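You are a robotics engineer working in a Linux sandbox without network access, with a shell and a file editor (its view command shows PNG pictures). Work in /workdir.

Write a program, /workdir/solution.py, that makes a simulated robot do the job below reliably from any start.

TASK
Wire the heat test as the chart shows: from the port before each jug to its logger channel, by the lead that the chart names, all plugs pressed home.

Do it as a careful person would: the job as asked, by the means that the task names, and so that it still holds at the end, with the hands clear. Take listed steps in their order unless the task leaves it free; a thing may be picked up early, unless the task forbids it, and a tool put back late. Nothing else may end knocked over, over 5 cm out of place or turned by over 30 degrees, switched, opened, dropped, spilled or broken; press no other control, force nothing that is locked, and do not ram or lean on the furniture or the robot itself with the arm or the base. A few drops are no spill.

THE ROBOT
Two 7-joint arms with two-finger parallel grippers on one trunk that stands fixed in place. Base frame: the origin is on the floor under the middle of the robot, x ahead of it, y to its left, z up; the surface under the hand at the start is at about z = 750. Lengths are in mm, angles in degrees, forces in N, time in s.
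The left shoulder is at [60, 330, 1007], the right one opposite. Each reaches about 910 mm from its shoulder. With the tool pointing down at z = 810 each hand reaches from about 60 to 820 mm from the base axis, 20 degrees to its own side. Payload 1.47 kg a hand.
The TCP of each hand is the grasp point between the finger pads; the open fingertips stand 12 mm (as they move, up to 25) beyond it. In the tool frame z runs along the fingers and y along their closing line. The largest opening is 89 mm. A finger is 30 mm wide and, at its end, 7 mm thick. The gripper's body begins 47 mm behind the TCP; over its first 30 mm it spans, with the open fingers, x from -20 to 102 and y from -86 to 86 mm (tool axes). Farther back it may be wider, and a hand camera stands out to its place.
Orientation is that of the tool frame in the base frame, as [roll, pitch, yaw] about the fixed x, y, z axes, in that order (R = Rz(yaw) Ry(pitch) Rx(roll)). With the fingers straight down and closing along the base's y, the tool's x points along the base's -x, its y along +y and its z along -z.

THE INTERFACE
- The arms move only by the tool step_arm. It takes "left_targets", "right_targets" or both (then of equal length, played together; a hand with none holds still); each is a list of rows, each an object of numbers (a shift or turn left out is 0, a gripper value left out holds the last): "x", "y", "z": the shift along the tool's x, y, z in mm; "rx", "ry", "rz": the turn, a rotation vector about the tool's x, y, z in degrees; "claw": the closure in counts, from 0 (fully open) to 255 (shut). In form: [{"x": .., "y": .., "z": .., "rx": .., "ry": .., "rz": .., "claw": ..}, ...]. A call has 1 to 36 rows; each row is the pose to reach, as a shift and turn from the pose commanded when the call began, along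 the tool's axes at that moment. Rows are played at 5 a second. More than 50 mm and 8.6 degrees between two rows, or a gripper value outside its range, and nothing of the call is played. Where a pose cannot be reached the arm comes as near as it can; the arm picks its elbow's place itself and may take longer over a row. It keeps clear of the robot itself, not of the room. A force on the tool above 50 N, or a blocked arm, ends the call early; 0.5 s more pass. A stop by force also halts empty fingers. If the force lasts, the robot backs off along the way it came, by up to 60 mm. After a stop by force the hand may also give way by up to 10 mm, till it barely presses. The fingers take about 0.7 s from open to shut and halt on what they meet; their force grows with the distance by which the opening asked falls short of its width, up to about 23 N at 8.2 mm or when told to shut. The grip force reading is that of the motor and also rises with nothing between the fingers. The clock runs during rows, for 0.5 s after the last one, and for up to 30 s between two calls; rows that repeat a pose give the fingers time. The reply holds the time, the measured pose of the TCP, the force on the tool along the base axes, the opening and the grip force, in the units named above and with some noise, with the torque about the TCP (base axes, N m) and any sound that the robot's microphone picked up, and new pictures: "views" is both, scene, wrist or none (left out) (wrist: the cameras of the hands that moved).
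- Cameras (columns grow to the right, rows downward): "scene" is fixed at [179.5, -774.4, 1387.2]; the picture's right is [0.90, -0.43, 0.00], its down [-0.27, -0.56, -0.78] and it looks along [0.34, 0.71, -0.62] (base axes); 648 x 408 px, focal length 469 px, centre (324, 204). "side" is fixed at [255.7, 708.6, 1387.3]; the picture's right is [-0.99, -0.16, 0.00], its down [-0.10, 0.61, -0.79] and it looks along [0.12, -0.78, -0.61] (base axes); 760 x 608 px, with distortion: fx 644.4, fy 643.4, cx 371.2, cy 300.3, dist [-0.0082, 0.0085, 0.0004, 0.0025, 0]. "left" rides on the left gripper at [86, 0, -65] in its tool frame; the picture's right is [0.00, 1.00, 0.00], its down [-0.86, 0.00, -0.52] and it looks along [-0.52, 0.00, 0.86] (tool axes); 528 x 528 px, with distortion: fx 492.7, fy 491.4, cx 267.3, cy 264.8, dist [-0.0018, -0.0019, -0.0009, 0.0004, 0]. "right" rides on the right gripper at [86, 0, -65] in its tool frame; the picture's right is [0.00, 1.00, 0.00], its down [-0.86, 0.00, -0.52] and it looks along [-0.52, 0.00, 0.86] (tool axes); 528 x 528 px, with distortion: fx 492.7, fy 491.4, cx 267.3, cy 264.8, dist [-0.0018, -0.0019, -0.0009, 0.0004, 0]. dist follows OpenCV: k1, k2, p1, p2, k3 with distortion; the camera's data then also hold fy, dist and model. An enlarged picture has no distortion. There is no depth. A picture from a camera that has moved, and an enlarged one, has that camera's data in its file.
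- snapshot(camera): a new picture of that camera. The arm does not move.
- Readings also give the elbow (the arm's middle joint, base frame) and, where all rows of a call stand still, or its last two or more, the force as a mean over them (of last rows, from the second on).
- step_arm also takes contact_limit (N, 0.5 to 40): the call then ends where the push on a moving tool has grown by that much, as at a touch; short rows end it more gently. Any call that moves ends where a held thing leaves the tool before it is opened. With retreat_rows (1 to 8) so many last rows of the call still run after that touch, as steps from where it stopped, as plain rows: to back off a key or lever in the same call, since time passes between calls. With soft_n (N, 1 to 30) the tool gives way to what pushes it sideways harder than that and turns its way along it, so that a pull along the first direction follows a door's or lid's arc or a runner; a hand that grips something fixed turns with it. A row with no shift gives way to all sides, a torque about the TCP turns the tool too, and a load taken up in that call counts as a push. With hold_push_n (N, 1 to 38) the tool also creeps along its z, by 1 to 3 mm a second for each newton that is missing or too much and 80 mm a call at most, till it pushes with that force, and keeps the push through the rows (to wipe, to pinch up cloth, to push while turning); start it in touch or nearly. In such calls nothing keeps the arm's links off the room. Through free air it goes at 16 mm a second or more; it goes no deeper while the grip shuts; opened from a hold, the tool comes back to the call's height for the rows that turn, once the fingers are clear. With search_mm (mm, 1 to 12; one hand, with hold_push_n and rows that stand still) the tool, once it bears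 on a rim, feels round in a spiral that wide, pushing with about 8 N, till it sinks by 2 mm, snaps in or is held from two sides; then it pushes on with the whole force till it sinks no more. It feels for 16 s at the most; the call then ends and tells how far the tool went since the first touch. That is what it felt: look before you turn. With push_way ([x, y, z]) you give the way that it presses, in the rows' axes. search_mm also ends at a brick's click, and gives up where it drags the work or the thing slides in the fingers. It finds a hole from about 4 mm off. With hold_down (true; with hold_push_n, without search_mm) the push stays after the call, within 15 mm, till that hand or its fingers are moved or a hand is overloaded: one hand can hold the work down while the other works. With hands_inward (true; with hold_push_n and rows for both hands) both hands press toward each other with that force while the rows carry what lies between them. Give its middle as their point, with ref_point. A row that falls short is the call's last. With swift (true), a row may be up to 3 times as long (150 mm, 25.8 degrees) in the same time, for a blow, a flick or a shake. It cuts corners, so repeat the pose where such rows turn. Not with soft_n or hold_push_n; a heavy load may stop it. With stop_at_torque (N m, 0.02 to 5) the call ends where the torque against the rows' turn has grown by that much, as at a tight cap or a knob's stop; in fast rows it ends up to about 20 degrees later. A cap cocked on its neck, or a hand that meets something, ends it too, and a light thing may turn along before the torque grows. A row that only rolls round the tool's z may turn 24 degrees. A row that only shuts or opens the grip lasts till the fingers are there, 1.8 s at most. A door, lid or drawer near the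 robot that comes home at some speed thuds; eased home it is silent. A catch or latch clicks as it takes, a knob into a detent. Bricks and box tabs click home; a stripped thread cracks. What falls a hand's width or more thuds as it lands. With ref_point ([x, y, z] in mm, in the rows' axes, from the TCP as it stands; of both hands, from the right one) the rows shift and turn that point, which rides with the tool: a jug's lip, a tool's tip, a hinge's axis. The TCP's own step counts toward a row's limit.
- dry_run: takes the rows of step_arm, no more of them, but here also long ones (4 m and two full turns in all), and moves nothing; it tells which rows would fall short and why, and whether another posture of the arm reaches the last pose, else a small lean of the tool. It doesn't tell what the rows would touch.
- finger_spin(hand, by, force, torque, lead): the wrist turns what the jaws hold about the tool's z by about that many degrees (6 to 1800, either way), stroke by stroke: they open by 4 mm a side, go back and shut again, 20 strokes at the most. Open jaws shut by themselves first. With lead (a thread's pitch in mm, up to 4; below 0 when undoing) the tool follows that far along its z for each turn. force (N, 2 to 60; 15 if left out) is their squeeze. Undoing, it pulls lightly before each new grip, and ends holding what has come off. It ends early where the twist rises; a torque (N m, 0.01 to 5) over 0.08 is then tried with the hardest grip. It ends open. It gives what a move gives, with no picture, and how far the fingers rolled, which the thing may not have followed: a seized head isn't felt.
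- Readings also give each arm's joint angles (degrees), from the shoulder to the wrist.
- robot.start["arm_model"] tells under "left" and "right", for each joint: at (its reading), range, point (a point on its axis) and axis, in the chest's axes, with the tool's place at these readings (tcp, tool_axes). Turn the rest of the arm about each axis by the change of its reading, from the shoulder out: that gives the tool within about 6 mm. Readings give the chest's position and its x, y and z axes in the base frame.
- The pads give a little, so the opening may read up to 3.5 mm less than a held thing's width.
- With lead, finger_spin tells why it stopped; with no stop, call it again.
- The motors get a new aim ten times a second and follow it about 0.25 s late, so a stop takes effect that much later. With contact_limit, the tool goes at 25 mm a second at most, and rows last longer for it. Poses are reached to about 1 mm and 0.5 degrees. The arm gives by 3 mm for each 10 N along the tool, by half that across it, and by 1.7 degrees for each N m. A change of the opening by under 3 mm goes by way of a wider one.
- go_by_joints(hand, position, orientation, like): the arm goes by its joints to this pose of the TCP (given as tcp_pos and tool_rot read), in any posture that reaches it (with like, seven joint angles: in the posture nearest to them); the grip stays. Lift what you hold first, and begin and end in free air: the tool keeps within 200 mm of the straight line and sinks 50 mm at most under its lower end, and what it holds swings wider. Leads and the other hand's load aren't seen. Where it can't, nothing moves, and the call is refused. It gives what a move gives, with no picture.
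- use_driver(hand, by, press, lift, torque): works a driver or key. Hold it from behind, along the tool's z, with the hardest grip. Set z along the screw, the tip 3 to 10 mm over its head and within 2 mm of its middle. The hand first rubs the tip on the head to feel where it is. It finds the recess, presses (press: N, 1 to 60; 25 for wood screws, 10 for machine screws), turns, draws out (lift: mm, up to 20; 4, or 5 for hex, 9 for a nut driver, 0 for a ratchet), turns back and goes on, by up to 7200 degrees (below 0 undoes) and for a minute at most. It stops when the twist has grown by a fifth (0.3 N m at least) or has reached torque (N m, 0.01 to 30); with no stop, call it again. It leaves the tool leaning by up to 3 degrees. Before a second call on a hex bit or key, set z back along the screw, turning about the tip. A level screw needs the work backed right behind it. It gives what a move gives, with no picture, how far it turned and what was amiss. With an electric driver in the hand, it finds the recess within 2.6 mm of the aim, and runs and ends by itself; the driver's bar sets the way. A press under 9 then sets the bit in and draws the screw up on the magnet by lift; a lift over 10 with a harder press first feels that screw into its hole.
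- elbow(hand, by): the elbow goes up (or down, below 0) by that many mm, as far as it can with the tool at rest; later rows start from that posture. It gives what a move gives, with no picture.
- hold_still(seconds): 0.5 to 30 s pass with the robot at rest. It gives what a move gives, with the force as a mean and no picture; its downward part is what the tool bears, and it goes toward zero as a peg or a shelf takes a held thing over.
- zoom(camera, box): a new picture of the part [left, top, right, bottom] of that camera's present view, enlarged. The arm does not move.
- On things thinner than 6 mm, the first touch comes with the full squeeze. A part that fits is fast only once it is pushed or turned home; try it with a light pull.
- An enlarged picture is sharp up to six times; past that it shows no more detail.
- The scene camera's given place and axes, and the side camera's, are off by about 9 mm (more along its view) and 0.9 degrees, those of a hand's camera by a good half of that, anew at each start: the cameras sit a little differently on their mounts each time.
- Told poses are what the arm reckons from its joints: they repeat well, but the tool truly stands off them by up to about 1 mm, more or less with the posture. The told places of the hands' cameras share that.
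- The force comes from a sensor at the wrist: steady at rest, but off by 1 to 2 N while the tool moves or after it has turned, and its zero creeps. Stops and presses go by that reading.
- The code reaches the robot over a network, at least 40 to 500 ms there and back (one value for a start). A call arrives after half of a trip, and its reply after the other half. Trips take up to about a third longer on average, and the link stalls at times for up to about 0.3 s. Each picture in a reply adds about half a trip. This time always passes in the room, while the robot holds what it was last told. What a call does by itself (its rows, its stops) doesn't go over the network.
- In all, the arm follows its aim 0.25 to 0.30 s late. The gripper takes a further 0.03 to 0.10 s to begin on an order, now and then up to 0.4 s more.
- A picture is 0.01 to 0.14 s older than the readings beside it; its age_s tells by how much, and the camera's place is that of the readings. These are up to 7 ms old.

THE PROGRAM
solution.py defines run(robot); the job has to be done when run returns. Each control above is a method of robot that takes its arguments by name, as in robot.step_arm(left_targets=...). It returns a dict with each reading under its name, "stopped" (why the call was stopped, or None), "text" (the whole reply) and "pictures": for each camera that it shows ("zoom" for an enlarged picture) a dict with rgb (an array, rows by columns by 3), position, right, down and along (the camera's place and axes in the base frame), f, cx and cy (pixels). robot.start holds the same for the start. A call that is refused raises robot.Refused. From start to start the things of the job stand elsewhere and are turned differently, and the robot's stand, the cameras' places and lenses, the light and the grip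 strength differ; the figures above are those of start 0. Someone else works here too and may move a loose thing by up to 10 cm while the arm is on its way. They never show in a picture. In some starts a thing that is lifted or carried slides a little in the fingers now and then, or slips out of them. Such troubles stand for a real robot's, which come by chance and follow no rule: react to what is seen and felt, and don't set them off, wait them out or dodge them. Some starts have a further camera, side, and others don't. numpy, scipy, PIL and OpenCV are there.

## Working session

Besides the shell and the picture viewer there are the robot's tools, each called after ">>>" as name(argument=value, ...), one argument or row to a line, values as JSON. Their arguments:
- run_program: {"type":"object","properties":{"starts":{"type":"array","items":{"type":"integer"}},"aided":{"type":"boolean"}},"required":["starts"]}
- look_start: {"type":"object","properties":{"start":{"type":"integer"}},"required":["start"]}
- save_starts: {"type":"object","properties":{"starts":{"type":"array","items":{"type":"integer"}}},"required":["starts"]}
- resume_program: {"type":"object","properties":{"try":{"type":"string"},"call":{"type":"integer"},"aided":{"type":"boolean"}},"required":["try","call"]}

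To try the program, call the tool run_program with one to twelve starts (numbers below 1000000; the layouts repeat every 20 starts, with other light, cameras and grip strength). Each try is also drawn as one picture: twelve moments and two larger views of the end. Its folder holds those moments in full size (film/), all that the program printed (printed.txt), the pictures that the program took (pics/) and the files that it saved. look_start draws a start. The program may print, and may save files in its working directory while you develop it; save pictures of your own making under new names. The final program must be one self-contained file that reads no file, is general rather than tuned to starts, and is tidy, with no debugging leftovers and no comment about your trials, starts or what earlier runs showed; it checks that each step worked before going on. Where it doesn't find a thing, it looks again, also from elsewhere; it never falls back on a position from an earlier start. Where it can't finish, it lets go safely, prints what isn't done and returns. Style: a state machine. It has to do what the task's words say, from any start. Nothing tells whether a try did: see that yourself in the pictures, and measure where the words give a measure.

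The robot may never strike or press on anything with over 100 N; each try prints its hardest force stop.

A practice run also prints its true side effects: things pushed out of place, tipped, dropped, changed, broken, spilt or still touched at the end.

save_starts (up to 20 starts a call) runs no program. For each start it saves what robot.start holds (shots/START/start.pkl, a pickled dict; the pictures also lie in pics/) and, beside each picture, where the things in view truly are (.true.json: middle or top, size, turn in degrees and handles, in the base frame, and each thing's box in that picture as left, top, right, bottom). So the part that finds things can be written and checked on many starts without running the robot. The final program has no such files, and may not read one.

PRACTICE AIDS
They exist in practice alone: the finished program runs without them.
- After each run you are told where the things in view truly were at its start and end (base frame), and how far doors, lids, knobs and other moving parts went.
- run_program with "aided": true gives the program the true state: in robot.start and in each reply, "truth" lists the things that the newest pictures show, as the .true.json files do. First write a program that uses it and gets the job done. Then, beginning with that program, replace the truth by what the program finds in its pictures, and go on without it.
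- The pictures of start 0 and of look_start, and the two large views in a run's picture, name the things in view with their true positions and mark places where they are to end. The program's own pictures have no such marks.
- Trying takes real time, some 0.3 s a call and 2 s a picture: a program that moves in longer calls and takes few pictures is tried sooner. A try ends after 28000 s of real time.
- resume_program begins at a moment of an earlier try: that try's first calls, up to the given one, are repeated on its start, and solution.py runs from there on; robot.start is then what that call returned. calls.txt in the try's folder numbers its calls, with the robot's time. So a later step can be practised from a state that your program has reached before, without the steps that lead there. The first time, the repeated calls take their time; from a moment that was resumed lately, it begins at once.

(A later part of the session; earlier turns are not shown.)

```bash
cd /workdir; ls; wc -l parts/*.py; cat parts/70_job.py
```

```text
dev
o1
o2
parts
pics
runs
shots
solution.py
start0
v
  143 parts/10_geometry.py
  125 parts/20_board.py
  157 parts/30_plugs.py
   96 parts/40_chart.py
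  173 parts/50_rig.py
  104 parts/60_plans.py
  458 parts/70_job.py
 1256 total
# ---------------------------------------------------------------- the job

# Where a hand's camera looks: target in the board's frame (y toward the hand's own side), distance,
# heading (toward the other side) and slant.
BOARD_LOOKS = [((0, 40, 55), 330, 30, 58), ((0, 60, 55), 300, 40, 25), ((0, 100, 55), 330, 85, 25)]
CHART_LOOKS = [((350, 0, 170), 720, 16, 68), ((350, 0, 190), 700, 6, 58), ((350, 0, 190), 760, 24, 58)]
PLUG_LOOKS = [((-160, 280, 0), 400, 90, 0), ((-160, 410, 0), 420, 90, -12), ((-160, 150, 0), 400, 90, 18)]
STRAY_LOOKS = [((-50, 80, 20), 400, 30, 30), ((-50, 300, 20), 400, 10, 30), ((-110, 200, 20), 440, 60, 45)]
CHECK_LOOK = ((-20, 140, 60), 400, 20, 50)
READY_LOOK = ((-60, 0, 0), 560, 40, 30)

# Where the pin feels for the socket after each look at it: along the camera's line of sight, and across.
POKES = [[(0, 0), (-2.4, 0), (2.4, 0)],
         [(0, 0), (-1.2, 1.8), (-1.2, -1.8), (1.2, 1.8), (1.2, -1.8), (-4.5, 0), (4.5, 0)],
         [(-2.4, 0), (2.4, 0), (-3.6, 1.8), (-3.6, -1.8), (3.6, 1.8), (3.6, -1.8), (-7, 0), (7, 0)]]
PRESS_LIMIT = 30.0
ARM_GIVE = 0.18  # mm for each newton
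TRIES_PER_LEAD = 16


class Job:
    """The state machine. Each state does one step, checks it and returns the next state."""

    def __init__(self, robot):
        self.rig = Rig(robot)
        self.hand = None        # the hand at work; the other one is parked
        self.board = None
        self.views = {}         # what was seen, by subject
        self.wiring = {}        # for each lead's colour: its port and its channel
        self.lanes = {}         # for each lead's colour: its x on the table, in the board's frame
        self.loose = []         # the loose plugs, as last seen
        self.mistaken = []      # what was taken for a plug of the wanted lead, and was none
        self.filled = {}        # for each socket with a plug in it: the hand that put it there
        self.seated = set()     # the sockets whose plugs are home
        self.snapped = set()    # the sockets where a snap was heard
        self.tries = Counter()
        # The plug in work: where it is and is to go, and how it is held.
        self.colour = self.plug = self.socket = self.mouth = self.heading = self.grasp = self.held = None

    def run(self):
        state = self.survey
        while state:
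            state = state()

    # ------------------------------------------------------------ helpers

    def park(self, hand):
        pose = camera_pose([370, 640 * SIDE[hand], TABLE_Z], 400, -60 * SIDE[hand], 10)
        return self.rig.swing(hand, pose, REST_POSTURE) or self.rig.travel(hand, pose)

    def rise(self):
        """Bring the working hand up to where it may swing."""
        pose = self.rig.pose(self.hand)
        if pose.place[2] < TABLE_Z + 250:
            self.rig.move(self.hand, pose.shifted((TABLE_Z + 280 - pose.place[2]) * Z), step=25)

    def use(self, hand):
        if self.hand:
            self.rise()
        if self.hand != hand:
            self.park(OTHER[hand])
            self.hand = hand

    def look_pose(self, target, distance, heading, slant):
        target = self.board.to_base(np.multiply(target, [1, SIDE[self.hand], 1]))
        return camera_pose(target, distance, self.board.yaw - heading * SIDE[self.hand], slant)

    def tour(self, hand, looks, opening=OPEN):
        """Put this hand to work and give a view from each of the looks that it reaches."""
        self.use(hand)
        self.rig.swing(hand, self.look_pose(*looks[0]))
        for look in looks:
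            if self.rig.travel(hand, self.look_pose(*look), opening=opening, settle=1):
                yield self.rig.look(hand)

    def space(self, loose=()):
        standing = [Plug(None, self.board.to_base(SOCKETS[k]), -Z) for k in self.filled if k != self.socket]
        return Space(self.board, standing + [plug for plug in loose if plug.colour != self.colour])

    def passable(self, *poses):
        return self.space().admits([self.rig.pose(self.hand), *poses]) and self.rig.can_move(self.hand, *poses)

    def go(self, *poses, **options):
        return self.passable(*poses) and self.rig.move(self.hand, *poses, settle=1, **options)

    def note_plugs(self, view, heights=(BODY_RADIUS,), tilt=3.0):
        """The loose plugs in this view, the surest first."""
        found = []
        for height, colour in itertools.product(heights, filter(self.open_sockets, self.wiring)):
            spots = self.board.to_base(level_grid(np.arange(-290, 120, 2.0), np.arange(-600, 600, 2.0), height))
            handicap = 0 if LEAD_HUES[colour] else 0.15
            found += [replace(plug, score=plug.score - handicap) for plug in find_plugs(view, colour, spots, tilt)]
        standing = self.board.to_base(SOCKETS[list(self.filled)] + 15 * Z) - view.place
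        found = [plug for plug in distinct(found, -15.0) if plug.score > 0.67
                 and (np.linalg.norm(np.cross(standing, unit(plug.at(-15.0) - view.place)), axis=1) > 12).all()]
        self.loose = [plug for plug in self.loose if not view.shows(plug.at([-46, 30]))] + found
        return found

    def open_sockets(self, colour):
        return [socket for socket in self.wiring[colour] if socket not in self.seated]

    def levelled(self, plug, mm, degrees):
        """The plug laid exactly level if it lies on the table within these tolerances."""
        middle, way = plug.at(-15.0), unit(plug.way * [1, 1, 0])
        if self.board.from_base(middle)[2] > BODY_RADIUS + mm or angle_between(way, plug.way) > degrees:
            return plug
        middle[2] = max(middle[2], self.board.origin[2] + BODY_RADIUS - 1.5)
        return replace(plug, shoulder=middle + 15 * way, way=way)

    def holds(self):
        return -1.5 < self.rig.width(self.hand) - self.grasp.width < 2.5

    def over_socket(self, shift, heading=None):
        """The tool's pose that holds the plug upright, its tip shifted so from the socket's mouth."""
        side = turn(Z, self.heading if heading is None else heading) @ -X
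        return holding_pose(self.held, self.mouth + shift, -Z, side)

    def headings(self):
        """The ways in which the hand can point at the socket, clear of the plugs beside it."""
        space = self.space()
        headings = self.board.yaw - SIDE[self.hand] * np.array([32, 42, 24, 15, 52, 5, -10, 65])
        return [heading for heading in headings if space.room(self.over_socket(-15 * Z, heading), 18) > 0.5]

    def withdrawal(self, pose):
        back = pose.shifted(-45 * pose.axes[:, 2])
        return [back, back.shifted(110 * Z)]

    def fit_standing(self, view, colour, socket):
        """The plug as it stands in this socket, and by how much it stands proud."""
        mouth = self.board.to_base(SOCKETS[socket])
        plug = fit_plug([view], Plug(colour, mouth + 6 * Z, -Z), np.diag([0.7, 0.7, 10]), [0.3 * X], pin=False)
        return plug, plug.shoulder[2] - mouth[2]

    # ------------------------------------------------------------ states

    def survey(self):
        """Find the board and calibrate the cameras on it; look at the chart and the leads on the way."""
        self.tries["survey"] += 1
        if self.tries["survey"] > 4:
            return self.finish
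        views = self.views.setdefault("board", [self.rig.start_view(hand) for hand in SIDE])
        found = find_board(views)
        # Till the board is found, look from well above, farther ahead each time.
        self.board = found or Board(np.array([380.0 + 70 * self.tries["survey"], 0, TABLE_Z + 120]), 0.0)
        self.views.update(chart=[], leads=[])
        for hand in SIDE:
            self.views["chart"] += self.tour(hand, CHART_LOOKS[:1])
            views += self.tour(hand, BOARD_LOOKS, SURVEY_OPENING)
            self.views["leads"] += self.tour(hand, PLUG_LOOKS[:1], SURVEY_OPENING)
        views += self.views["leads"]
        fit = found and calibrate(views, found)
        if not fit:
            return self.survey
        self.board, self.rig.mounts = fit
        for view in self.views["chart"]:
            view.remount(self.rig.mounts[view.hand])
        return self.read

    def read(self):
        """Read the chart, from further places if need be, and note where each lead lies."""
        labels, ports = (find(self.views["board"], self.board) for find in (channel_labels, port_colours))
        if not labels or ports is None:
            return self.survey
        views = itertools.chain(self.views["chart"], *(self.tour(hand, CHART_LOOKS[1:]) for hand in SIDE))
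        self.wiring = next(filter(None, (read_chart(view, self.board, labels, ports) for view in views)), {})
        for view in self.views["leads"]:
            self.note_plugs(view)
        for colour in self.wiring:
            xs = [self.board.from_base(plug.at(-40.0))[0] for plug in self.loose if plug.colour == colour]
            self.lanes[colour] = np.mean(xs or PLUG_LOOKS[0][0][0])
        return self.choose if self.wiring else self.survey

    def choose(self):
        """Take the lead nearest the board, which is drawn across no other; one that gives trouble waits."""
        waiting = [colour for colour in filter(self.open_sockets, self.wiring) if self.tries[colour] < TRIES_PER_LEAD]
        if not waiting:
            return self.inspect
        self.colour = max(waiting, key=lambda colour: (-(self.tries[colour] // 5), self.lanes[colour]))
        self.tries[self.colour] += 1
        self.loose = [plug for plug in self.loose if self.open_sockets(plug.colour)]
        self.socket = next((socket for socket in self.open_sockets(self.colour) if socket in self.filled), None)
        return self.find if self.socket is None else self.regrip

    def find(self):
        """Look for a loose plug of the lead, its port's end first: on the table, then all round the board."""
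        sockets, port = self.open_sockets(self.colour), self.wiring[self.colour][0]
        port_side = np.sign(SOCKETS[port, 1])
        hands = sorted(SIDE, key=lambda hand: (SIDE[hand] == port_side) != (port in sockets))
        for (looks, *search), hand in itertools.product([(PLUG_LOOKS,), (STRAY_LOOKS, (12, 36, 62), 20)], hands):
            for view in self.tour(hand, looks):
                for plug in self.note_plugs(view, *search):
                    if plug.colour == self.colour and all(
                            np.linalg.norm(plug.shoulder - place) > 15 for colour, place in self.mistaken
                            if colour == self.colour):
                        self.plug, self.views["plug"] = plug, [view]
                        self.socket = sockets[0 if self.board.from_base(plug.shoulder)[1] * port_side > 0 else -1]
                        return self.close_in
        self.mistaken.clear()
        self.tries[self.colour] += 2
        return self.choose

    def close_in(self):
        """Look at the plug from near and from another side, which tells its height and tilt."""
        views, middle, pose = self.views["plug"], self.plug.at(-15.0), Grasp().pose(self.plug)
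        ray = unit(middle - views[0].place)
        beside = [pose.shifted(pose.axes @ [0, y, -100]) for y in (65, -65)
                  if self.plug.way[1] * SIDE[self.hand] > 0.5]
        around = [camera_pose(middle, 300, -heading * SIDE[self.hand], 30) for heading in (85, 45, 0)]
        options = [pose for group in (beside, around) for pose in sorted(
            group, key=lambda pose: -angle_between(ray, middle - pose.to_base(CAMERA_IN_TOOL)))]
        if not any(self.go(pose, opening=AJAR) for pose in options):
            return self.choose
        views.append(self.rig.look(self.hand))
        across = unit(np.cross(Z, self.plug.way))
        shifts = np.array([2 * across, 2 * np.cross(ray, across), 4 * ray])
        plug = fit_plug(views, self.plug, shifts, [4 * Z, 4 * across])
        for tilt in (0, 40, 80, -40) if plug.score < 0.9 else ():
            way = turn(across, tilt) @ self.plug.way
            wide = fit_plug(views, replace(plug, shoulder=middle + 15 * way, way=way), shifts * [[1], [1], [5]],
                            [10 * np.cross(way, across), 20 * across], stiffness=0.001)
            plug = wide if wide.score > plug.score + 0.03 else plug
        if plug.score < (0.65 if LEAD_HUES[self.colour] else 0.8) or colour_of(views, plug) != self.colour:
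            self.mistaken.append((self.colour, self.plug.shoulder))
            return self.choose
        self.plug = self.levelled(plug, 4, 7)
        return self.plan

    def plan(self):
        """Choose a grasp that has room, and bring a hand that reaches it over the plug."""
        space, plug = self.space(self.loose), self.plug
        leftward = plug.way[1] + self.board.from_base(plug.shoulder)[1] / 500
        for grasp in GRASPS:
            if self.tries[self.colour, grasp.along] >= 2 or any(
                    space.room(grasp.pose(plug, height), grasp.opening) < 0.1 for height in (3.5, 12, 60)):
                continue
            self.grasp, path = grasp, [grasp.pose(plug, 60), grasp.pose(plug, 22)]
            for hand in sorted(SIDE, key=lambda hand: -SIDE[hand] * leftward):
                if self.rig.arms[hand].posture(grasp.pose(plug)) is None:
                    continue
                if hand != self.hand or not self.rig.pose(hand).near(path[0], 300, 50) or not self.passable(*path):
                    self.use(hand)
                    self.rig.swing(hand, path[0].shifted((TABLE_Z + 320 - path[0].place[2]) * Z - 30 * X))
                if self.go(*path, opening=grasp.opening):
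                    return self.aim
        self.tries[self.colour] += 2
        for grasp in GRASPS:
            self.tries[self.colour, grasp.along] = 0
        return self.choose

    def aim(self):
        """Take a last look from just over the plug."""
        views = [self.views["plug"][-1], self.rig.look(self.hand)]
        up = self.grasp.up(self.plug)
        plug = fit_plug(views, self.plug, np.diag([2, 2, 3]), [3 * up, 6 * np.cross(up, self.plug.way)],
                        stiffness=0.001, tail=False)
        if plug.score < 0.7 or colour_of(views, plug) != self.colour:
            return self.choose
        self.plug = self.levelled(plug, 2.5, 3)
        return self.pinch

    def pinch(self):
        """Lower the fingers round the plug till they touch down, and shut them on it."""
        rig, hand, grasp, up = self.rig, self.hand, self.grasp, self.grasp.up(self.plug)
        self.tries[self.colour, grasp.along] += 1
        rig.move(hand, grasp.pose(self.plug, 18), grasp.pose(self.plug, -2), step=2, contact_limit=3)
        spare = 4.5 - (rig.pose(hand).place - grasp.pose(self.plug).place) @ up
        if spare < -1.5:
            return self.choose
        rig.grip(hand, 0)
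        if rig.width(hand) > grasp.width + 0.6 and spare > 1:
            # A cable beside the plug is caught with it: pinch again above that.
            rig.grip(hand, grasp.opening)
            rig.move(hand, rig.pose(hand).shifted(spare * up))
            rig.grip(hand, 0)
        if abs(rig.width(hand) - grasp.width) > 1.2:
            return self.back_off
        held = self.plug.within(rig.pose(hand))
        self.held = replace(held, shoulder=held.shoulder * [1, 0, 1], way=unit(held.way * [1, 0, 1]))
        return self.lift

    def lift(self):
        """Lift the plug; from on or beside the board, bring it out in front of that."""
        pose, (x, _, z) = self.rig.pose(self.hand), self.board.from_base(self.plug.at(-15.0))
        if x < -65:
            path = [pose.shifted(max(58 - z, 10) * Z - 15 * self.plug.way)]
        else:
            path = [pose.shifted(max(125 - z, 10) * Z + ahead * X) for ahead in (0, -130 - x)]
        self.rig.move(self.hand, *path, step=20)
        if not self.holds():
            return self.back_off
        self.tries[self.colour, self.grasp.along] = self.tries["looks at the socket"] = 0
        return self.carry if self.grasp.inserts else self.lay_down

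    def carry(self):
        """Stand the plug upright in front of its socket and bring it over that."""
        self.mouth, side = self.board.to_base(SOCKETS[self.socket]), SIDE[self.hand]
        before = turn(Z, self.board.yaw) @ [-102 - SOCKETS[self.socket, 0], 10 * side, 60]
        for self.heading in self.headings():
            path = [self.over_socket(before, self.board.yaw - 60 * side),
                    self.over_socket(45 * Z), self.over_socket(22 * Z)]
            if self.passable(*path, self.over_socket(0 * Z)):
                self.rig.move(self.hand, *path, step=25, settle=1)
                return self.align
        return self.lay_down

    def align(self):
        """See how the plug sits in the fingers now, and where the socket is from here."""
        if not self.holds() or not self.rig.pose(self.hand).near(self.over_socket(22 * Z), 10, 5):
            return self.back_off
        view = self.rig.look(self.hand)
        plug, hinge = self.held.out_of(view.tool), view.tool.axes[:, 1]
        normal = np.cross(hinge, plug.way)
        kept = fit_plug([view], plug, [3 * plug.way, hinge], [normal], pivot=-22.0, tail=False)
        slid = fit_plug([view], plug, [6 * plug.way, hinge, 2 * normal], [normal, 10 * hinge], pivot=-22.0, tail=False)
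        plug = slid if slid.score > kept.score + 0.08 else kept
        self.held = plug.within(view.tool)
        if colour_of([view], plug) not in (self.colour, "white"):
            return self.back_off
        if (uv := find_socket(view, self.mouth, 4)) is not None:
            ray = view.rays(uv)
            self.mouth = view.place + ray * ((self.mouth - view.place) @ ray)
        return self.enter

    def enter(self):
        """Feel the pin into the socket."""
        rig, hand = self.rig, self.hand
        for offset in POKES[self.tries["looks at the socket"]]:
            shift = turn(Z, self.heading) @ [*offset, 0]
            above, inside = self.over_socket(shift + 5 * Z), self.over_socket(shift - 8 * Z)
            if not rig.move(hand, above, step=5, contact_limit=6):
                break
            rig.move(hand, above.shifted(-3 * Z), inside, step=1.5, contact_limit=11)
            if not self.holds():
                return self.back_off
            if rig.pose(hand).place[2] < inside.place[2] + 2.5:
                self.filled[self.socket] = hand
                return self.press
            rig.move(hand, rig.pose(hand).shifted(6 * Z))
        self.tries["looks at the socket"] += 1
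        rig.move(hand, self.over_socket(22 * Z), step=10, settle=1)
        return self.align if self.tries["looks at the socket"] < len(POKES) else self.back_off

    def press(self):
        """Push the plug in by steps, giving way sideways so that it cannot jam, till it snaps home."""
        rig, hand = self.rig, self.hand
        snaps, force = rig.sounds.count("snap"), rig.force(hand)
        for _ in range(16):
            force = rig.nudge(hand, ARM_GIVE * force * [1, 1, 0] - np.clip(0.3 * (PRESS_LIMIT - force[2]), 0, 4) * Z)
            proud = self.held.out_of(rig.pose(hand)).shoulder[2] - self.mouth[2]
            if rig.sounds.count("snap") > snaps or not self.holds() or proud < -8:
                break
        if rig.sounds.count("snap") > snaps:
            force = rig.nudge(hand, ARM_GIVE * force * [1, 1, 0] - 1.5 * Z)
            self.snapped.add(self.socket)
            self.seated.add(self.socket)
        elif self.tries["regrips", self.socket] and force[2] > 0.7 * PRESS_LIMIT and abs(proud) < 2:
            self.seated.add(self.socket)
        rig.nudge(hand, ARM_GIVE * force)
        return self.release

    def release(self):
        """Let go and draw the hand back the way it points, then up."""
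        self.rig.grip(self.hand, 21)
        self.rig.move(self.hand, *self.withdrawal(self.rig.pose(self.hand)), step=20)
        self.rig.travel(self.hand, self.look_pose(*READY_LOOK), opening=OPEN)
        return self.choose

    def regrip(self):
        """Take a plug that stands in its socket, but may not be home, afresh."""
        rig = self.rig
        self.tries["regrips", self.socket] += 1
        self.use(self.filled[self.socket])
        self.grasp, self.held = Grasp(), Grasp().held(self.colour)
        self.mouth = self.board.to_base(SOCKETS[self.socket])
        rig.swing(self.hand, self.look_pose(*READY_LOOK))
        for self.heading in self.headings():
            if self.go(*self.withdrawal(self.over_socket(-15 * Z))[::-1], opening=21):
                break
        else:
            return self.choose
        view = rig.look(self.hand)
        plug, proud = self.fit_standing(view, self.colour, self.socket)
        if plug.score < 0.4 or find_socket(view, self.mouth, 3) is not None:
            del self.filled[self.socket]
            return self.choose
        self.mouth = plug.shoulder - proud * Z
        pose = self.over_socket((proud - PIN_LENGTH) * Z)
        rig.move(self.hand, pose.shifted(-30 * pose.axes[:, 2]), pose, step=4, contact_limit=6)
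        if rig.pose(self.hand).near(pose, 5, 3):
            rig.grip(self.hand, 0)
        return self.press if self.holds() else self.release

    def lay_down(self):
        """Lay the plug on a free spot of the table, its pin outward, to take it afresh."""
        rig, hand, (port, channel) = self.rig, self.hand, self.wiring[self.colour]
        side = np.sign(SOCKETS[port, 1]) * (1 if self.socket == port else -1)
        far = np.clip(400 - abs(SOCKETS[port, 1]), 0, 250) if self.socket == channel and port in self.filled else 250
        now = np.cross(Z, rig.pose(hand).axes[:, 1]) * self.grasp.facing
        wanted = turn(Z, self.board.yaw) @ Y * side
        swing = np.degrees(np.arctan2(np.cross(now, wanted)[2], now @ wanted))
        spots = sorted(itertools.product(range(-215, -100, 15), (0, -40, 40)),
                       key=lambda spot: abs(spot[0] - self.lanes[self.colour]) + abs(spot[1]))
        space = self.space(self.loose)
        for part, (x, y) in itertools.product((1, 0.7, 0.4, 0), spots):
            way = turn(Z, part * swing) @ unit(now)
            pose = holding_pose(self.held, self.board.to_base([x, side * (far + y), BODY_RADIUS]) + 45 * way, way, Z)
            path = [pose.shifted(70 * Z), pose.shifted(25 * Z)]
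            if space.room(pose.shifted(8 * Z + 20 * way), 30) > 3 and space.room(pose.shifted(8 * Z), 10) > 3 and self.passable(*path):
                if rig.move(hand, *path, step=25):
                    rig.move(hand, pose.shifted(-8 * Z), step=3, contact_limit=3)
                break
        rig.grip(hand, self.grasp.opening)
        return self.choose

    def back_off(self):
        """After a step that failed: lay down what is still held, else open the fingers; then begin afresh."""
        if not self.holds() or self.rig.pose(self.hand).place[2] < TABLE_Z + 50:
            self.rig.grip(self.hand, max(self.grasp.opening, self.rig.width(self.hand) + 5))
            return self.choose
        raised = self.rig.pose(self.hand).shifted(35 * Z)
        ahead = min(-120 - self.board.from_base(raised.place)[0], 0)
        self.rig.move(self.hand, raised, raised.shifted(ahead * X), step=20)
        return self.lay_down

    def inspect(self):
        """Look at all plugs. One that is missing, or was heard to pop out, is done again."""
        views = [view for hand in (self.hand, OTHER[self.hand]) for view in self.tour(hand, [CHECK_LOOK])]
        doubts = {}
        for colour, sockets in self.wiring.items():
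            for socket in self.seated.intersection(sockets):
                mouth = self.board.to_base(SOCKETS[socket])
                showing = [view for view in views if view.shows([mouth, mouth + 40 * Z])]
                fits = [self.fit_standing(view, colour, socket) for view in showing]
                if fits and self.tries["doubts", socket] <= self.rig.sounds.count("pop") // 2:
                    plug, proud = max(fits, key=lambda fit: fit[0].score)
                    doubts[socket] = proud if plug.score > 0.4 else PIN_LENGTH
        popped = self.rig.sounds.count("snap") - self.rig.sounds.count("pop") < len(self.snapped)
        if not doubts or not popped and max(doubts.values()) < 4:
            return self.finish
        socket = max(doubts, key=doubts.get)
        self.tries["doubts", socket] += 1
        self.seated.remove(socket)
        return self.choose

    def finish(self):
        """Park the hand and tell what is not done."""
        self.rise()
        self.park(self.hand)
        if not self.wiring:
            print("Not done: the board was not found or the chart not read.")
        for colour in self.wiring:
            for socket in self.open_sockets(colour):
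                place = f"channel {socket + 1}" if socket < len(CHANNELS) else "its jug's port"
                print(f"Not done: the {colour} lead is not home in {place}.")


def run(robot):
    Job(robot).run()
```

```bash
cd /workdir; cat parts/10_geometry.py parts/20_board.py parts/30_plugs.py
```

```text
"""Wire the heat test as its chart shows.

The hand cameras find the board (which also calibrates them), read the chart and find the plugs.
A lying plug is taken with the hand leaning 45 degrees toward its cable; leaning 45 degrees the
other way, the same grip holds it upright over its socket, where it is pressed in till it snaps.
Lengths are in mm, angles in degrees, forces in N.
"""
import itertools
from collections import Counter
from dataclasses import dataclass, replace

import cv2
import numpy as np
from scipy import ndimage
from scipy.optimize import least_squares
from scipy.spatial.transform import Rotation

X, Y, Z = np.eye(3)
SIDE = {"left": 1, "right": -1}
OTHER = {"left": "right", "right": "left"}
TABLE_Z = 750.0
TOOL_DOWN = np.diag([-1.0, 1.0, -1.0])

# The board's frame has its origin on the table under the middle of the row of channels.
CHANNELS = np.array([[0.0, 75.0 - 30.0 * i, 55.0] for i in range(6)])
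PORTS = np.array([[-28.0, y, 39.0] for y in (275.0, 165.0, -165.0, -275.0)])
SOCKETS = np.vstack([CHANNELS, PORTS])
SOCKET_RADIUS = 3.6


# ---------------------------------------------------------------- geometry and cameras

def unit(v):
    v = np.asarray(v, float)
    return v / np.linalg.norm(v, axis=-1, keepdims=True)


def turn(axis, degrees):
    return Rotation.from_rotvec(np.asarray(axis) * degrees, degrees=True).as_matrix()


def turn_between(a, b):
    """Rotation vector that takes orientation a to b, in a's axes."""
    return Rotation.from_matrix(a.T @ b).as_rotvec(degrees=True)


def angle_between(a, b):
    return float(np.degrees(np.arccos(np.clip(unit(a) @ unit(b), -1, 1))))


def sample(image, uv):
    """Interpolated values of an image at pixel places of any shape."""
    flat = np.asarray(uv, np.float32).reshape(-1, 2)
    padded = np.pad(flat, ((0, 1024 - len(flat) % 1024), (0, 0))).reshape(-1, 1024, 2)
    values = cv2.remap(image, padded, None, cv2.INTER_LINEAR, borderMode=cv2.BORDER_REPLICATE)
    return values.reshape(-1, *image.shape[2:])[:len(flat)].reshape(*uv.shape[:-1], *image.shape[2:])


@dataclass
class Pose:
    place: np.ndarray
    axes: np.ndarray

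    def shifted(self, by):
        return Pose(self.place + by, self.axes)

    def to_base(self, points):
        return np.asarray(points) @ self.axes.T + self.place

    def from_base(self, points):
        return (np.asarray(points) - self.place) @ self.axes

    def steps_to(self, goal, mm, degrees):
        shift, spin = goal.place - self.place, turn_between(self.axes, goal.axes)
        count = max(1, int(np.ceil(max(np.linalg.norm(shift) / mm, np.linalg.norm(spin) / degrees))))
        return [Pose(self.place + shift * k / count, self.axes @ turn(spin, k / count))
                for k in range(1, count + 1)]

    def row_to(self, goal):
        values = np.r_[self.from_base(goal.place), turn_between(self.axes, goal.axes)]
        return dict(zip(("x", "y", "z", "rx", "ry", "rz"), values.tolist()))

    def near(self, other, mm, degrees):
        return (np.linalg.norm(self.place - other.place) < mm
                and np.linalg.norm(turn_between(self.axes, other.axes)) < degrees)


def told_camera(picture):
    axes = np.c_[picture["right"], picture["down"], picture["along"]]
    return Pose(np.array(picture["position"], float), Rotation.from_matrix(axes).as_matrix())


class View:
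    """A hand camera's picture. mount is the camera's shift and turn from its told place."""

    def __init__(self, picture, hand, mount, tool, opening):
        self.rgb = np.ascontiguousarray(picture["rgb"], np.float32)
        self.hand, self.tool, self.opening = hand, tool, opening
        self.told = told_camera(picture)
        self.focal = np.array([picture["f"], picture.get("fy", picture["f"])], float)
        self.centre = np.array([picture["cx"], picture["cy"]], float) - 0.5
        self.distortion = np.array(picture.get("dist", np.zeros(5)), float)
        self.remount(mount)

    def remount(self, mount):
        self.place = self.told.place + self.told.axes @ mount[:3]
        self.axes = self.told.axes @ turn(mount[3:], 1)

    def project(self, points):
        local = (np.asarray(points) - self.place) @ self.axes
        flat = np.clip(local[..., :2] / np.maximum(local[..., 2:], 1.0), -2, 2)
        x, y = flat[..., 0], flat[..., 1]
        k1, k2, p1, p2, k3 = self.distortion
        r2 = x * x + y * y
        gain = 1 + r2 * (k1 + r2 * (k2 + r2 * k3)) + 2 * (p1 * y + p2 * x)
        return np.stack([x * gain + p2 * r2, y * gain + p1 * r2], -1) * self.focal + self.centre

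    def rays(self, uv):
        flat = (np.asarray(uv, float) - self.centre) / self.focal
        ideal = cv2.undistortPoints(flat.reshape(-1, 1, 2), np.eye(3), self.distortion)[:, 0]
        return unit(np.c_[ideal, np.ones(len(ideal))] @ self.axes.T).reshape(*flat.shape[:-1], 3)

    def inside(self, uv, margin=2):
        size = np.array(self.rgb.shape[1::-1])
        return ((uv >= margin) & (uv <= size - 1 - margin)).all(-1)

    def shows(self, points):
        """Whether all these points are in the picture and clear of the corners that open fingers hide."""
        uv = self.project(points)
        across, down = ((uv - self.centre) / self.focal).T
        return bool((self.inside(uv) & ((abs(across) < 0.34) | (down < 0.2))).all())

    def colours(self, points):
        """The colours seen toward these points, and which of the points are in the picture."""
        uv = self.project(points)
        return sample(self.rgb, uv), self.inside(uv)


def level_grid(xs, ys, z):
    gx, gy = np.meshgrid(xs, ys, indexing="ij")
    return np.dstack([gx, gy, np.full(gx.shape, float(z))])


# ---------------------------------------------------------------- the board

@dataclass
class Board:
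    origin: np.ndarray
    yaw: float

    def to_base(self, points):
        return np.asarray(points, float) @ turn(Z, self.yaw).T + self.origin

    def from_base(self, points):
        return (np.asarray(points, float) - self.origin) @ turn(Z, self.yaw)


def ring_score(image, per_mm):
    """How well the edges round each pixel of a plan view make a socket's rim, up to 1."""
    smooth = cv2.GaussianBlur(image, (0, 0), 0.35 * per_mm)
    gx, gy = (cv2.Sobel(smooth, cv2.CV_32F, *way) * per_mm / 8 for way in ((1, 0), (0, 1)))
    strength = (gx * gx + gy * gy).sum(2) + 30
    reach = np.arange(-5 * per_mm, 5 * per_mm + 1) / per_mm
    spot = reach[None, :] + 1j * reach[:, None]
    ring = np.exp(-0.5 * ((abs(spot) - SOCKET_RADIUS) / 0.5) ** 2)
    kernel = ring / ring.sum() * np.exp(2j * np.angle(spot))
    return (cv2.filter2D((gx * gx - gy * gy).sum(2) / strength, -1, kernel.real)
            + cv2.filter2D((2 * gx * gy).sum(2) / strength, -1, kernel.imag))


def find_board(views):
    """The board's rough place from the pattern of its ten sockets, or None."""
    xs, ys = np.arange(300.0, 780.0), np.arange(-650.0, 650.0)
    rims = {}
    for height in np.unique(SOCKETS[:, 2]):
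        best = np.zeros((len(xs), len(ys)), np.float32)
        for view in views:
            plan, seen = view.colours(level_grid(xs, ys, TABLE_Z + height))
            best = np.maximum(best, ring_score(plan, 1) * seen)
        best = cv2.dilate(np.clip((best - 0.5) / 0.35, 0, 1), np.ones((11, 11)))
        rims[height] = cv2.GaussianBlur(best, (0, 0), 3)
    top, board = 4.0, None
    for yaw in np.arange(-24.0, 24.1, 1.0):
        total = 0
        for x, y, height in SOCKETS @ turn(Z, yaw).T:
            shift = np.array([[1, 0, -y], [0, 1, -x]])
            total = total + cv2.warpAffine(rims[round(height)], shift, (len(ys), len(xs)))
        _, score, _, (j, i) = cv2.minMaxLoc(total)
        if score > top:
            top, board = score, Board(np.array([xs[i], ys[j], TABLE_Z]), yaw)
    return board


def find_socket(view, place, reach):
    """The pixel of the socket within reach of this place, or None."""
    per_mm = 4
    span = np.arange(-(reach + 5) * per_mm, (reach + 5) * per_mm + 1) / per_mm
    grid = level_grid(place[0] + span, place[1] + span, place[2])
    plan, seen = view.colours(grid)
    whole = ndimage.minimum_filter(seen, 10 * per_mm + 1, mode="constant")
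    score = ring_score(plan, per_mm) * whole
    _, top, _, (j, i) = cv2.minMaxLoc(score)
    if top < 0.7:
        return None
    near = np.s_[i - 5:i + 6, j - 5:j + 6]
    weight = np.maximum(score[near] - 0.95 * top, 0)
    return view.project(np.tensordot(weight, grid[near], 2) / weight.sum())


# A fingertip's outline at this opening, in the tool's plane x = 15: its edges' ends as (y from the pad, z).
SURVEY_OPENING = 45.0
FINGER_EDGES = np.array([[(3.0, 21.8), (6.7, 21.8)], [(7.5, 21.0), (7.5, 7.0)],
                         [(8.3, 5.0), (10.0, 5.0)], [(10.8, 4.0), (10.8, -6.0)]])


def finger_points(view, side, places):
    y, z = np.moveaxis(places, -1, 0)
    return view.tool.to_base(np.stack([np.full_like(y, 15.0), side * (view.opening / 2 + y), z], -1))


def find_finger(view, side, reach):
    """The pixel of the first point of a fingertip's outline, within reach of where it should be, or None."""
    span = np.linspace(-reach, reach, 61)
    shifts = np.stack(np.meshgrid(span, span), -1).reshape(-1, 1, 1, 2)
    places = np.linspace(FINGER_EDGES[:, 0], FINGER_EDGES[:, 1], 6) + shifts
    outward = unit(FINGER_EDGES[:, 1] - FINGER_EDGES[:, 0]) @ [[0, 0.45], [-0.45, 0]]
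    inner, outer = (view.colours(finger_points(view, side, places + way))[0].max(-1) for way in (-outward, outward))
    scores = np.sqrt(np.maximum((outer - inner) / (outer + inner + 20), 0).mean(1)).mean(1)
    if scores.max() < 0.3:
        return None
    return view.project(finger_points(view, side, places[scores.argmax(), 0, 0]))


def calibrate(views, board):
    """Fit the board's place and both cameras' mounts to the sockets and fingertips seen.

    Returns the board and the mounts, or None if too little was seen where it fits.
    """
    def unpack(p):
        mounts = {"left": p[4:10], "right": p[10:16]}
        for view in views:
            view.remount(mounts[view.hand])
        return Board(p[:3], p[3]), mounts

    def misses(p):
        places = unpack(p)[0].to_base(SOCKETS)
        sightings = [(view, places[k], uv) for view, k, uv in sockets] + fingers
        return np.reshape([(view.project(place) - uv) / view.focal * np.linalg.norm(place - view.place)
                           for view, place, uv in sightings], (-1, 2))

    start = fit = np.r_[board.origin, board.yaw, np.zeros(12)]
    spread = np.r_[50, 50, 1, 10, np.tile([4, 4, 6, 0.5, 0.5, 0.5], 2)]
    for reach in (14, 6, 3):
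        places = unpack(fit)[0].to_base(SOCKETS)
        sockets = [(view, k, uv) for view in views for k, place in enumerate(places)
                   if (uv := find_socket(view, place, reach)) is not None]
        fingers = [(view, finger_points(view, side, FINGER_EDGES[0, 0]), uv) for view in views for side in (1, -1)
                   if abs(view.opening - SURVEY_OPENING) < 3 and (uv := find_finger(view, side, reach)) is not None]
        fit = least_squares(lambda p: np.r_[misses(p).ravel(), 0.6 * (p - start) / spread],
                            fit, loss="soft_l1", f_scale=0.7).x
    fitting = np.split(np.linalg.norm(misses(fit), axis=1) < 1.5, [len(sockets)])
    for sightings, fits, needed in zip((sockets, fingers), fitting, (12, 4)):
        hands = [view.hand for view, _, _ in itertools.compress(sightings, fits)]
        if min(map(hands.count, SIDE)) < needed:
            return None
    return unpack(fit)


# ---------------------------------------------------------------- colours and plugs

# Hue and its tolerance; white has no hue.
LEAD_HUES = {"yellow": (51, 15), "orange": (22, 11), "purple": (278, 30), "white": None}
BODY_RADIUS, BODY_LENGTH, PIN_RADIUS, PIN_LENGTH, SLEEVE_LENGTH = 7.5, 30.0, 3.0, 30.0, 10.0


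@dataclass
class Plug:
    colour: str
    shoulder: np.ndarray  # where the pin leaves the body
    way: np.ndarray       # toward the pin's tip
    score: float = 0.0

    def at(self, along):
        return self.shoulder + np.multiply.outer(along, self.way)

    def out_of(self, tool):
        """This plug, given in the tool's frame, in the base frame."""
        return replace(self, shoulder=tool.to_base(self.shoulder), way=tool.axes @ self.way)

    def within(self, tool):
        return replace(self, shoulder=tool.from_base(self.shoulder), way=self.way @ tool.axes)


def ramp(value, low, high):
    return np.clip((value - low) / (high - low), 0, 1)


def likeness(rgb, colour):
    """How much each pixel looks like a lead of this colour, 0 to 1."""
    hsv = cv2.cvtColor(np.asarray(rgb, np.float32).reshape(-1, 1, 3), cv2.COLOR_RGB2HSV)
    hue, saturation, value = np.moveaxis(hsv.reshape(rgb.shape), -1, 0)
    if LEAD_HUES[colour] is None:
        return ramp(saturation, 0.32, 0.17) * ramp(value, 60, 190)
    middle, tolerance = LEAD_HUES[colour]
    hue = hue - 42 * np.maximum(0.7 - saturation, 0)  # glare pales a colour and raises its hue
    off = abs((hue - middle + 180) % 360 - 180) / tolerance
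    return ramp(off, 1.3, 0.8) * ramp(saturation, 0.05, 0.25) * ramp(value, 20, 60)


def outline_frames(view, shoulders, ways):
    """Per plug pose: its axis, the way across it in the picture, and the way toward the camera."""
    across = np.cross(ways, view.place - shoulders)
    across /= np.linalg.norm(across, axis=1, keepdims=True) + 1e-9
    return np.stack([ways, across, np.cross(across, ways)], 1)


def side_edge(first, last, offset):
    return [(along, offset, 0, 0, 1, 0) for along in np.linspace(first, last, 6)]


def end_edge(along):
    return [(along, BODY_RADIUS * np.sin(a), BODY_RADIUS * np.cos(a), 1, 0, 0) for a in np.linspace(-0.9, 0.9, 6)]


def tip_edge():
    return [(PIN_LENGTH + PIN_RADIUS * (np.cos(a) - 1), PIN_RADIUS * np.sin(a), 0, np.cos(a), np.sin(a), 0)
            for a in np.linspace(-0.7, 0.7, 6)]


# The parts of a plug's outline, as points and normals in the outline frame, and their weights.
OUTLINE_POINTS = np.vstack([side_edge(-27, -3, BODY_RADIUS), side_edge(-27, -3, -BODY_RADIUS),
                            side_edge(4, 26, PIN_RADIUS), side_edge(4, 26, -PIN_RADIUS),
                            end_edge(0), end_edge(-BODY_LENGTH), tip_edge()])
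OUTLINE_WEIGHTS = np.array([0.18, 0.18, 0.11, 0.11, 0.16, 0.16, 0.1])
PINLESS_WEIGHTS = np.array([0.25, 0.25, 0, 0, 0.2, 0.3, 0])
BODY_POINTS = np.array([(a, b, 5.0) for a in (-26, -19, -11, -4) for b in (-5.5, -2.0, 2.0, 5.5)])
SLEEVE_POINTS = np.array([(-34.5, 0, 3.5), (-36.5, 0, 3.0)])
CABLE_POINTS = np.array([(a, b, 1.5) for a, sway in ((-45, 3), (-65, 12)) for b in np.linspace(-sway, sway, 9)])


def surface_match(view, colour, shoulders, ways, tail=True):
    """Per plug pose, 0 to 1: has the body the lead's colour, with dark sleeve and cable as its tail?"""
    frames = outline_frames(view, shoulders, ways)
    body, seen = view.colours(shoulders[:, None] + BODY_POINTS @ frames)
    match = (likeness(body, colour) * seen).mean(1)
    if not tail:
        return match
    sleeve, _ = view.colours(shoulders[:, None] + SLEEVE_POINTS @ frames)
    cable, _ = view.colours(shoulders[:, None] + CABLE_POINTS @ frames)
    darkness = ramp(sleeve.max(2).mean(1) / (body.max(2).mean(1) + 1), 0.9, 0.5)
    cable = ramp(likeness(cable, colour).reshape(len(ways), 2, -1).max(2), 0, 0.6)
    return match * (0.3 + 0.7 * darkness) * (0.4 + 0.6 * cable[:, 0]) * (0.6 + 0.4 * cable[:, 1])


def outline_match(view, shoulders, ways, slack, pin=True):
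    """Per plug pose, 0 to 1: does the picture change across its outline, within slack mm?"""
    frames = outline_frames(view, shoulders, ways)
    slack = max(slack, 0.8 * np.linalg.norm(shoulders[0] - view.place) / view.focal[0])
    points, normals = OUTLINE_POINTS[:, :3], OUTLINE_POINTS[:, 3:]
    inner, _ = view.colours(shoulders[:, None] + (points - slack * normals) @ frames)
    outer, seen = view.colours(shoulders[:, None] + (points + slack * normals) @ frames)
    change = np.linalg.norm(np.sqrt(outer) - np.sqrt(inner), axis=2) * seen
    parts = (change / (change + 2.0)).reshape(len(ways), len(OUTLINE_WEIGHTS), -1).mean(2)
    return np.exp(np.log(parts + 0.1) @ (OUTLINE_WEIGHTS if pin else PINLESS_WEIGHTS)) - 0.1


def fit_plug(views, plug, shifts, turns, pivot=-15.0, stiffness=0.004, tail=True, pin=True):
    """The plug's pose that matches the views best.

    The rows of shifts (mm) and turns (rotation vectors, about the axis point at pivot) are the
    ways in which it may differ from the pose given, each as long as the difference to expect.
    tail and pin tell whether these parts are in sight.
    """
    shifts, turns = np.reshape(shifts, (-1, 3)), np.reshape(turns, (-1, 3))
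    random = np.random.default_rng(0)
    count = len(shifts) + len(turns)
    best = np.zeros((1, count))
    for spread, slack in zip(np.geomspace(1.0, 0.02, 9), np.geomspace(2.0, 0.3, 9)):
        tries = np.vstack([best, random.choice(best, 500) + spread * random.normal(size=(500, count))])
        ways = turn(tries[:, len(shifts):] @ turns, 1) @ plug.way
        shoulders = plug.at(pivot) + tries[:, :len(shifts)] @ shifts - pivot * ways
        scores = np.mean([0.5 * surface_match(view, plug.colour, shoulders, ways, tail)
                          + outline_match(view, shoulders, ways, slack, pin) for view in views], 0)
        order = np.argsort(stiffness * (tries ** 2).sum(1) - scores)[:20]
        best = tries[order]
    return Plug(plug.colour, shoulders[order[0]], ways[order[0]], scores[order[0]])


def colour_of(views, plug):
    """The lead whose colour the plug's body has; white only if no view shows a hue on it."""
    evidence = {colour: max(surface_match(view, colour, plug.shoulder[None], plug.way[None], False)[0]
                            for view in views) if hue else 0.5 for colour, hue in LEAD_HUES.items()}
    return max(evidence, key=evidence.get)


def find_plugs(view, colour, spots, tilt):
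    """Plugs of this colour seen on a level grid of spots, which may be tilted by about so much."""
    headings = turn(np.arange(0, 360, 10.0)[:, None] * Z, 1) @ X
    plan, seen = view.colours(spots)
    middles = spots[cv2.blur(likeness(plan, colour) * seen, (5, 5)) > 0.5]
    if len(middles) == 0:
        return []
    sleeves, _ = view.colours(middles[:, None] - 20.5 * headings + 3 * Z)
    rows, columns = np.nonzero(sleeves.max(2) < 0.82 * view.colours(middles)[0].max(1)[:, None])
    if len(rows) == 0:
        return []
    ways = headings[columns]
    shoulders = middles[rows] + ways * BODY_LENGTH / 2
    surface = surface_match(view, colour, shoulders, ways)
    keep = np.argsort(-surface)[:6000]
    scores = surface[keep] * outline_match(view, shoulders[keep], ways[keep], 2.0)
    guesses = [Plug(colour, shoulders[k], ways[k], score) for k, score in zip(keep, scores) if score > 0.15]
    return [fit_plug([view], guess, np.diag([2.5, 2.5, 0.3 * tilt]), [6 * Z, tilt * np.cross(Z, guess.way)])
            for guess in distinct(guesses, 0.0)[:6] if view.shows(guess.at([-46, -10, 30]))]


def distinct(plugs, along):
    """The best of each bunch of plugs whose axis points at along lie together."""
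    kept = []
    for plug in sorted(plugs, key=lambda p: -p.score):
        if all(np.linalg.norm(plug.at(along) - other.at(along)) > 12 for other in kept):
            kept.append(plug)
    return kept
```

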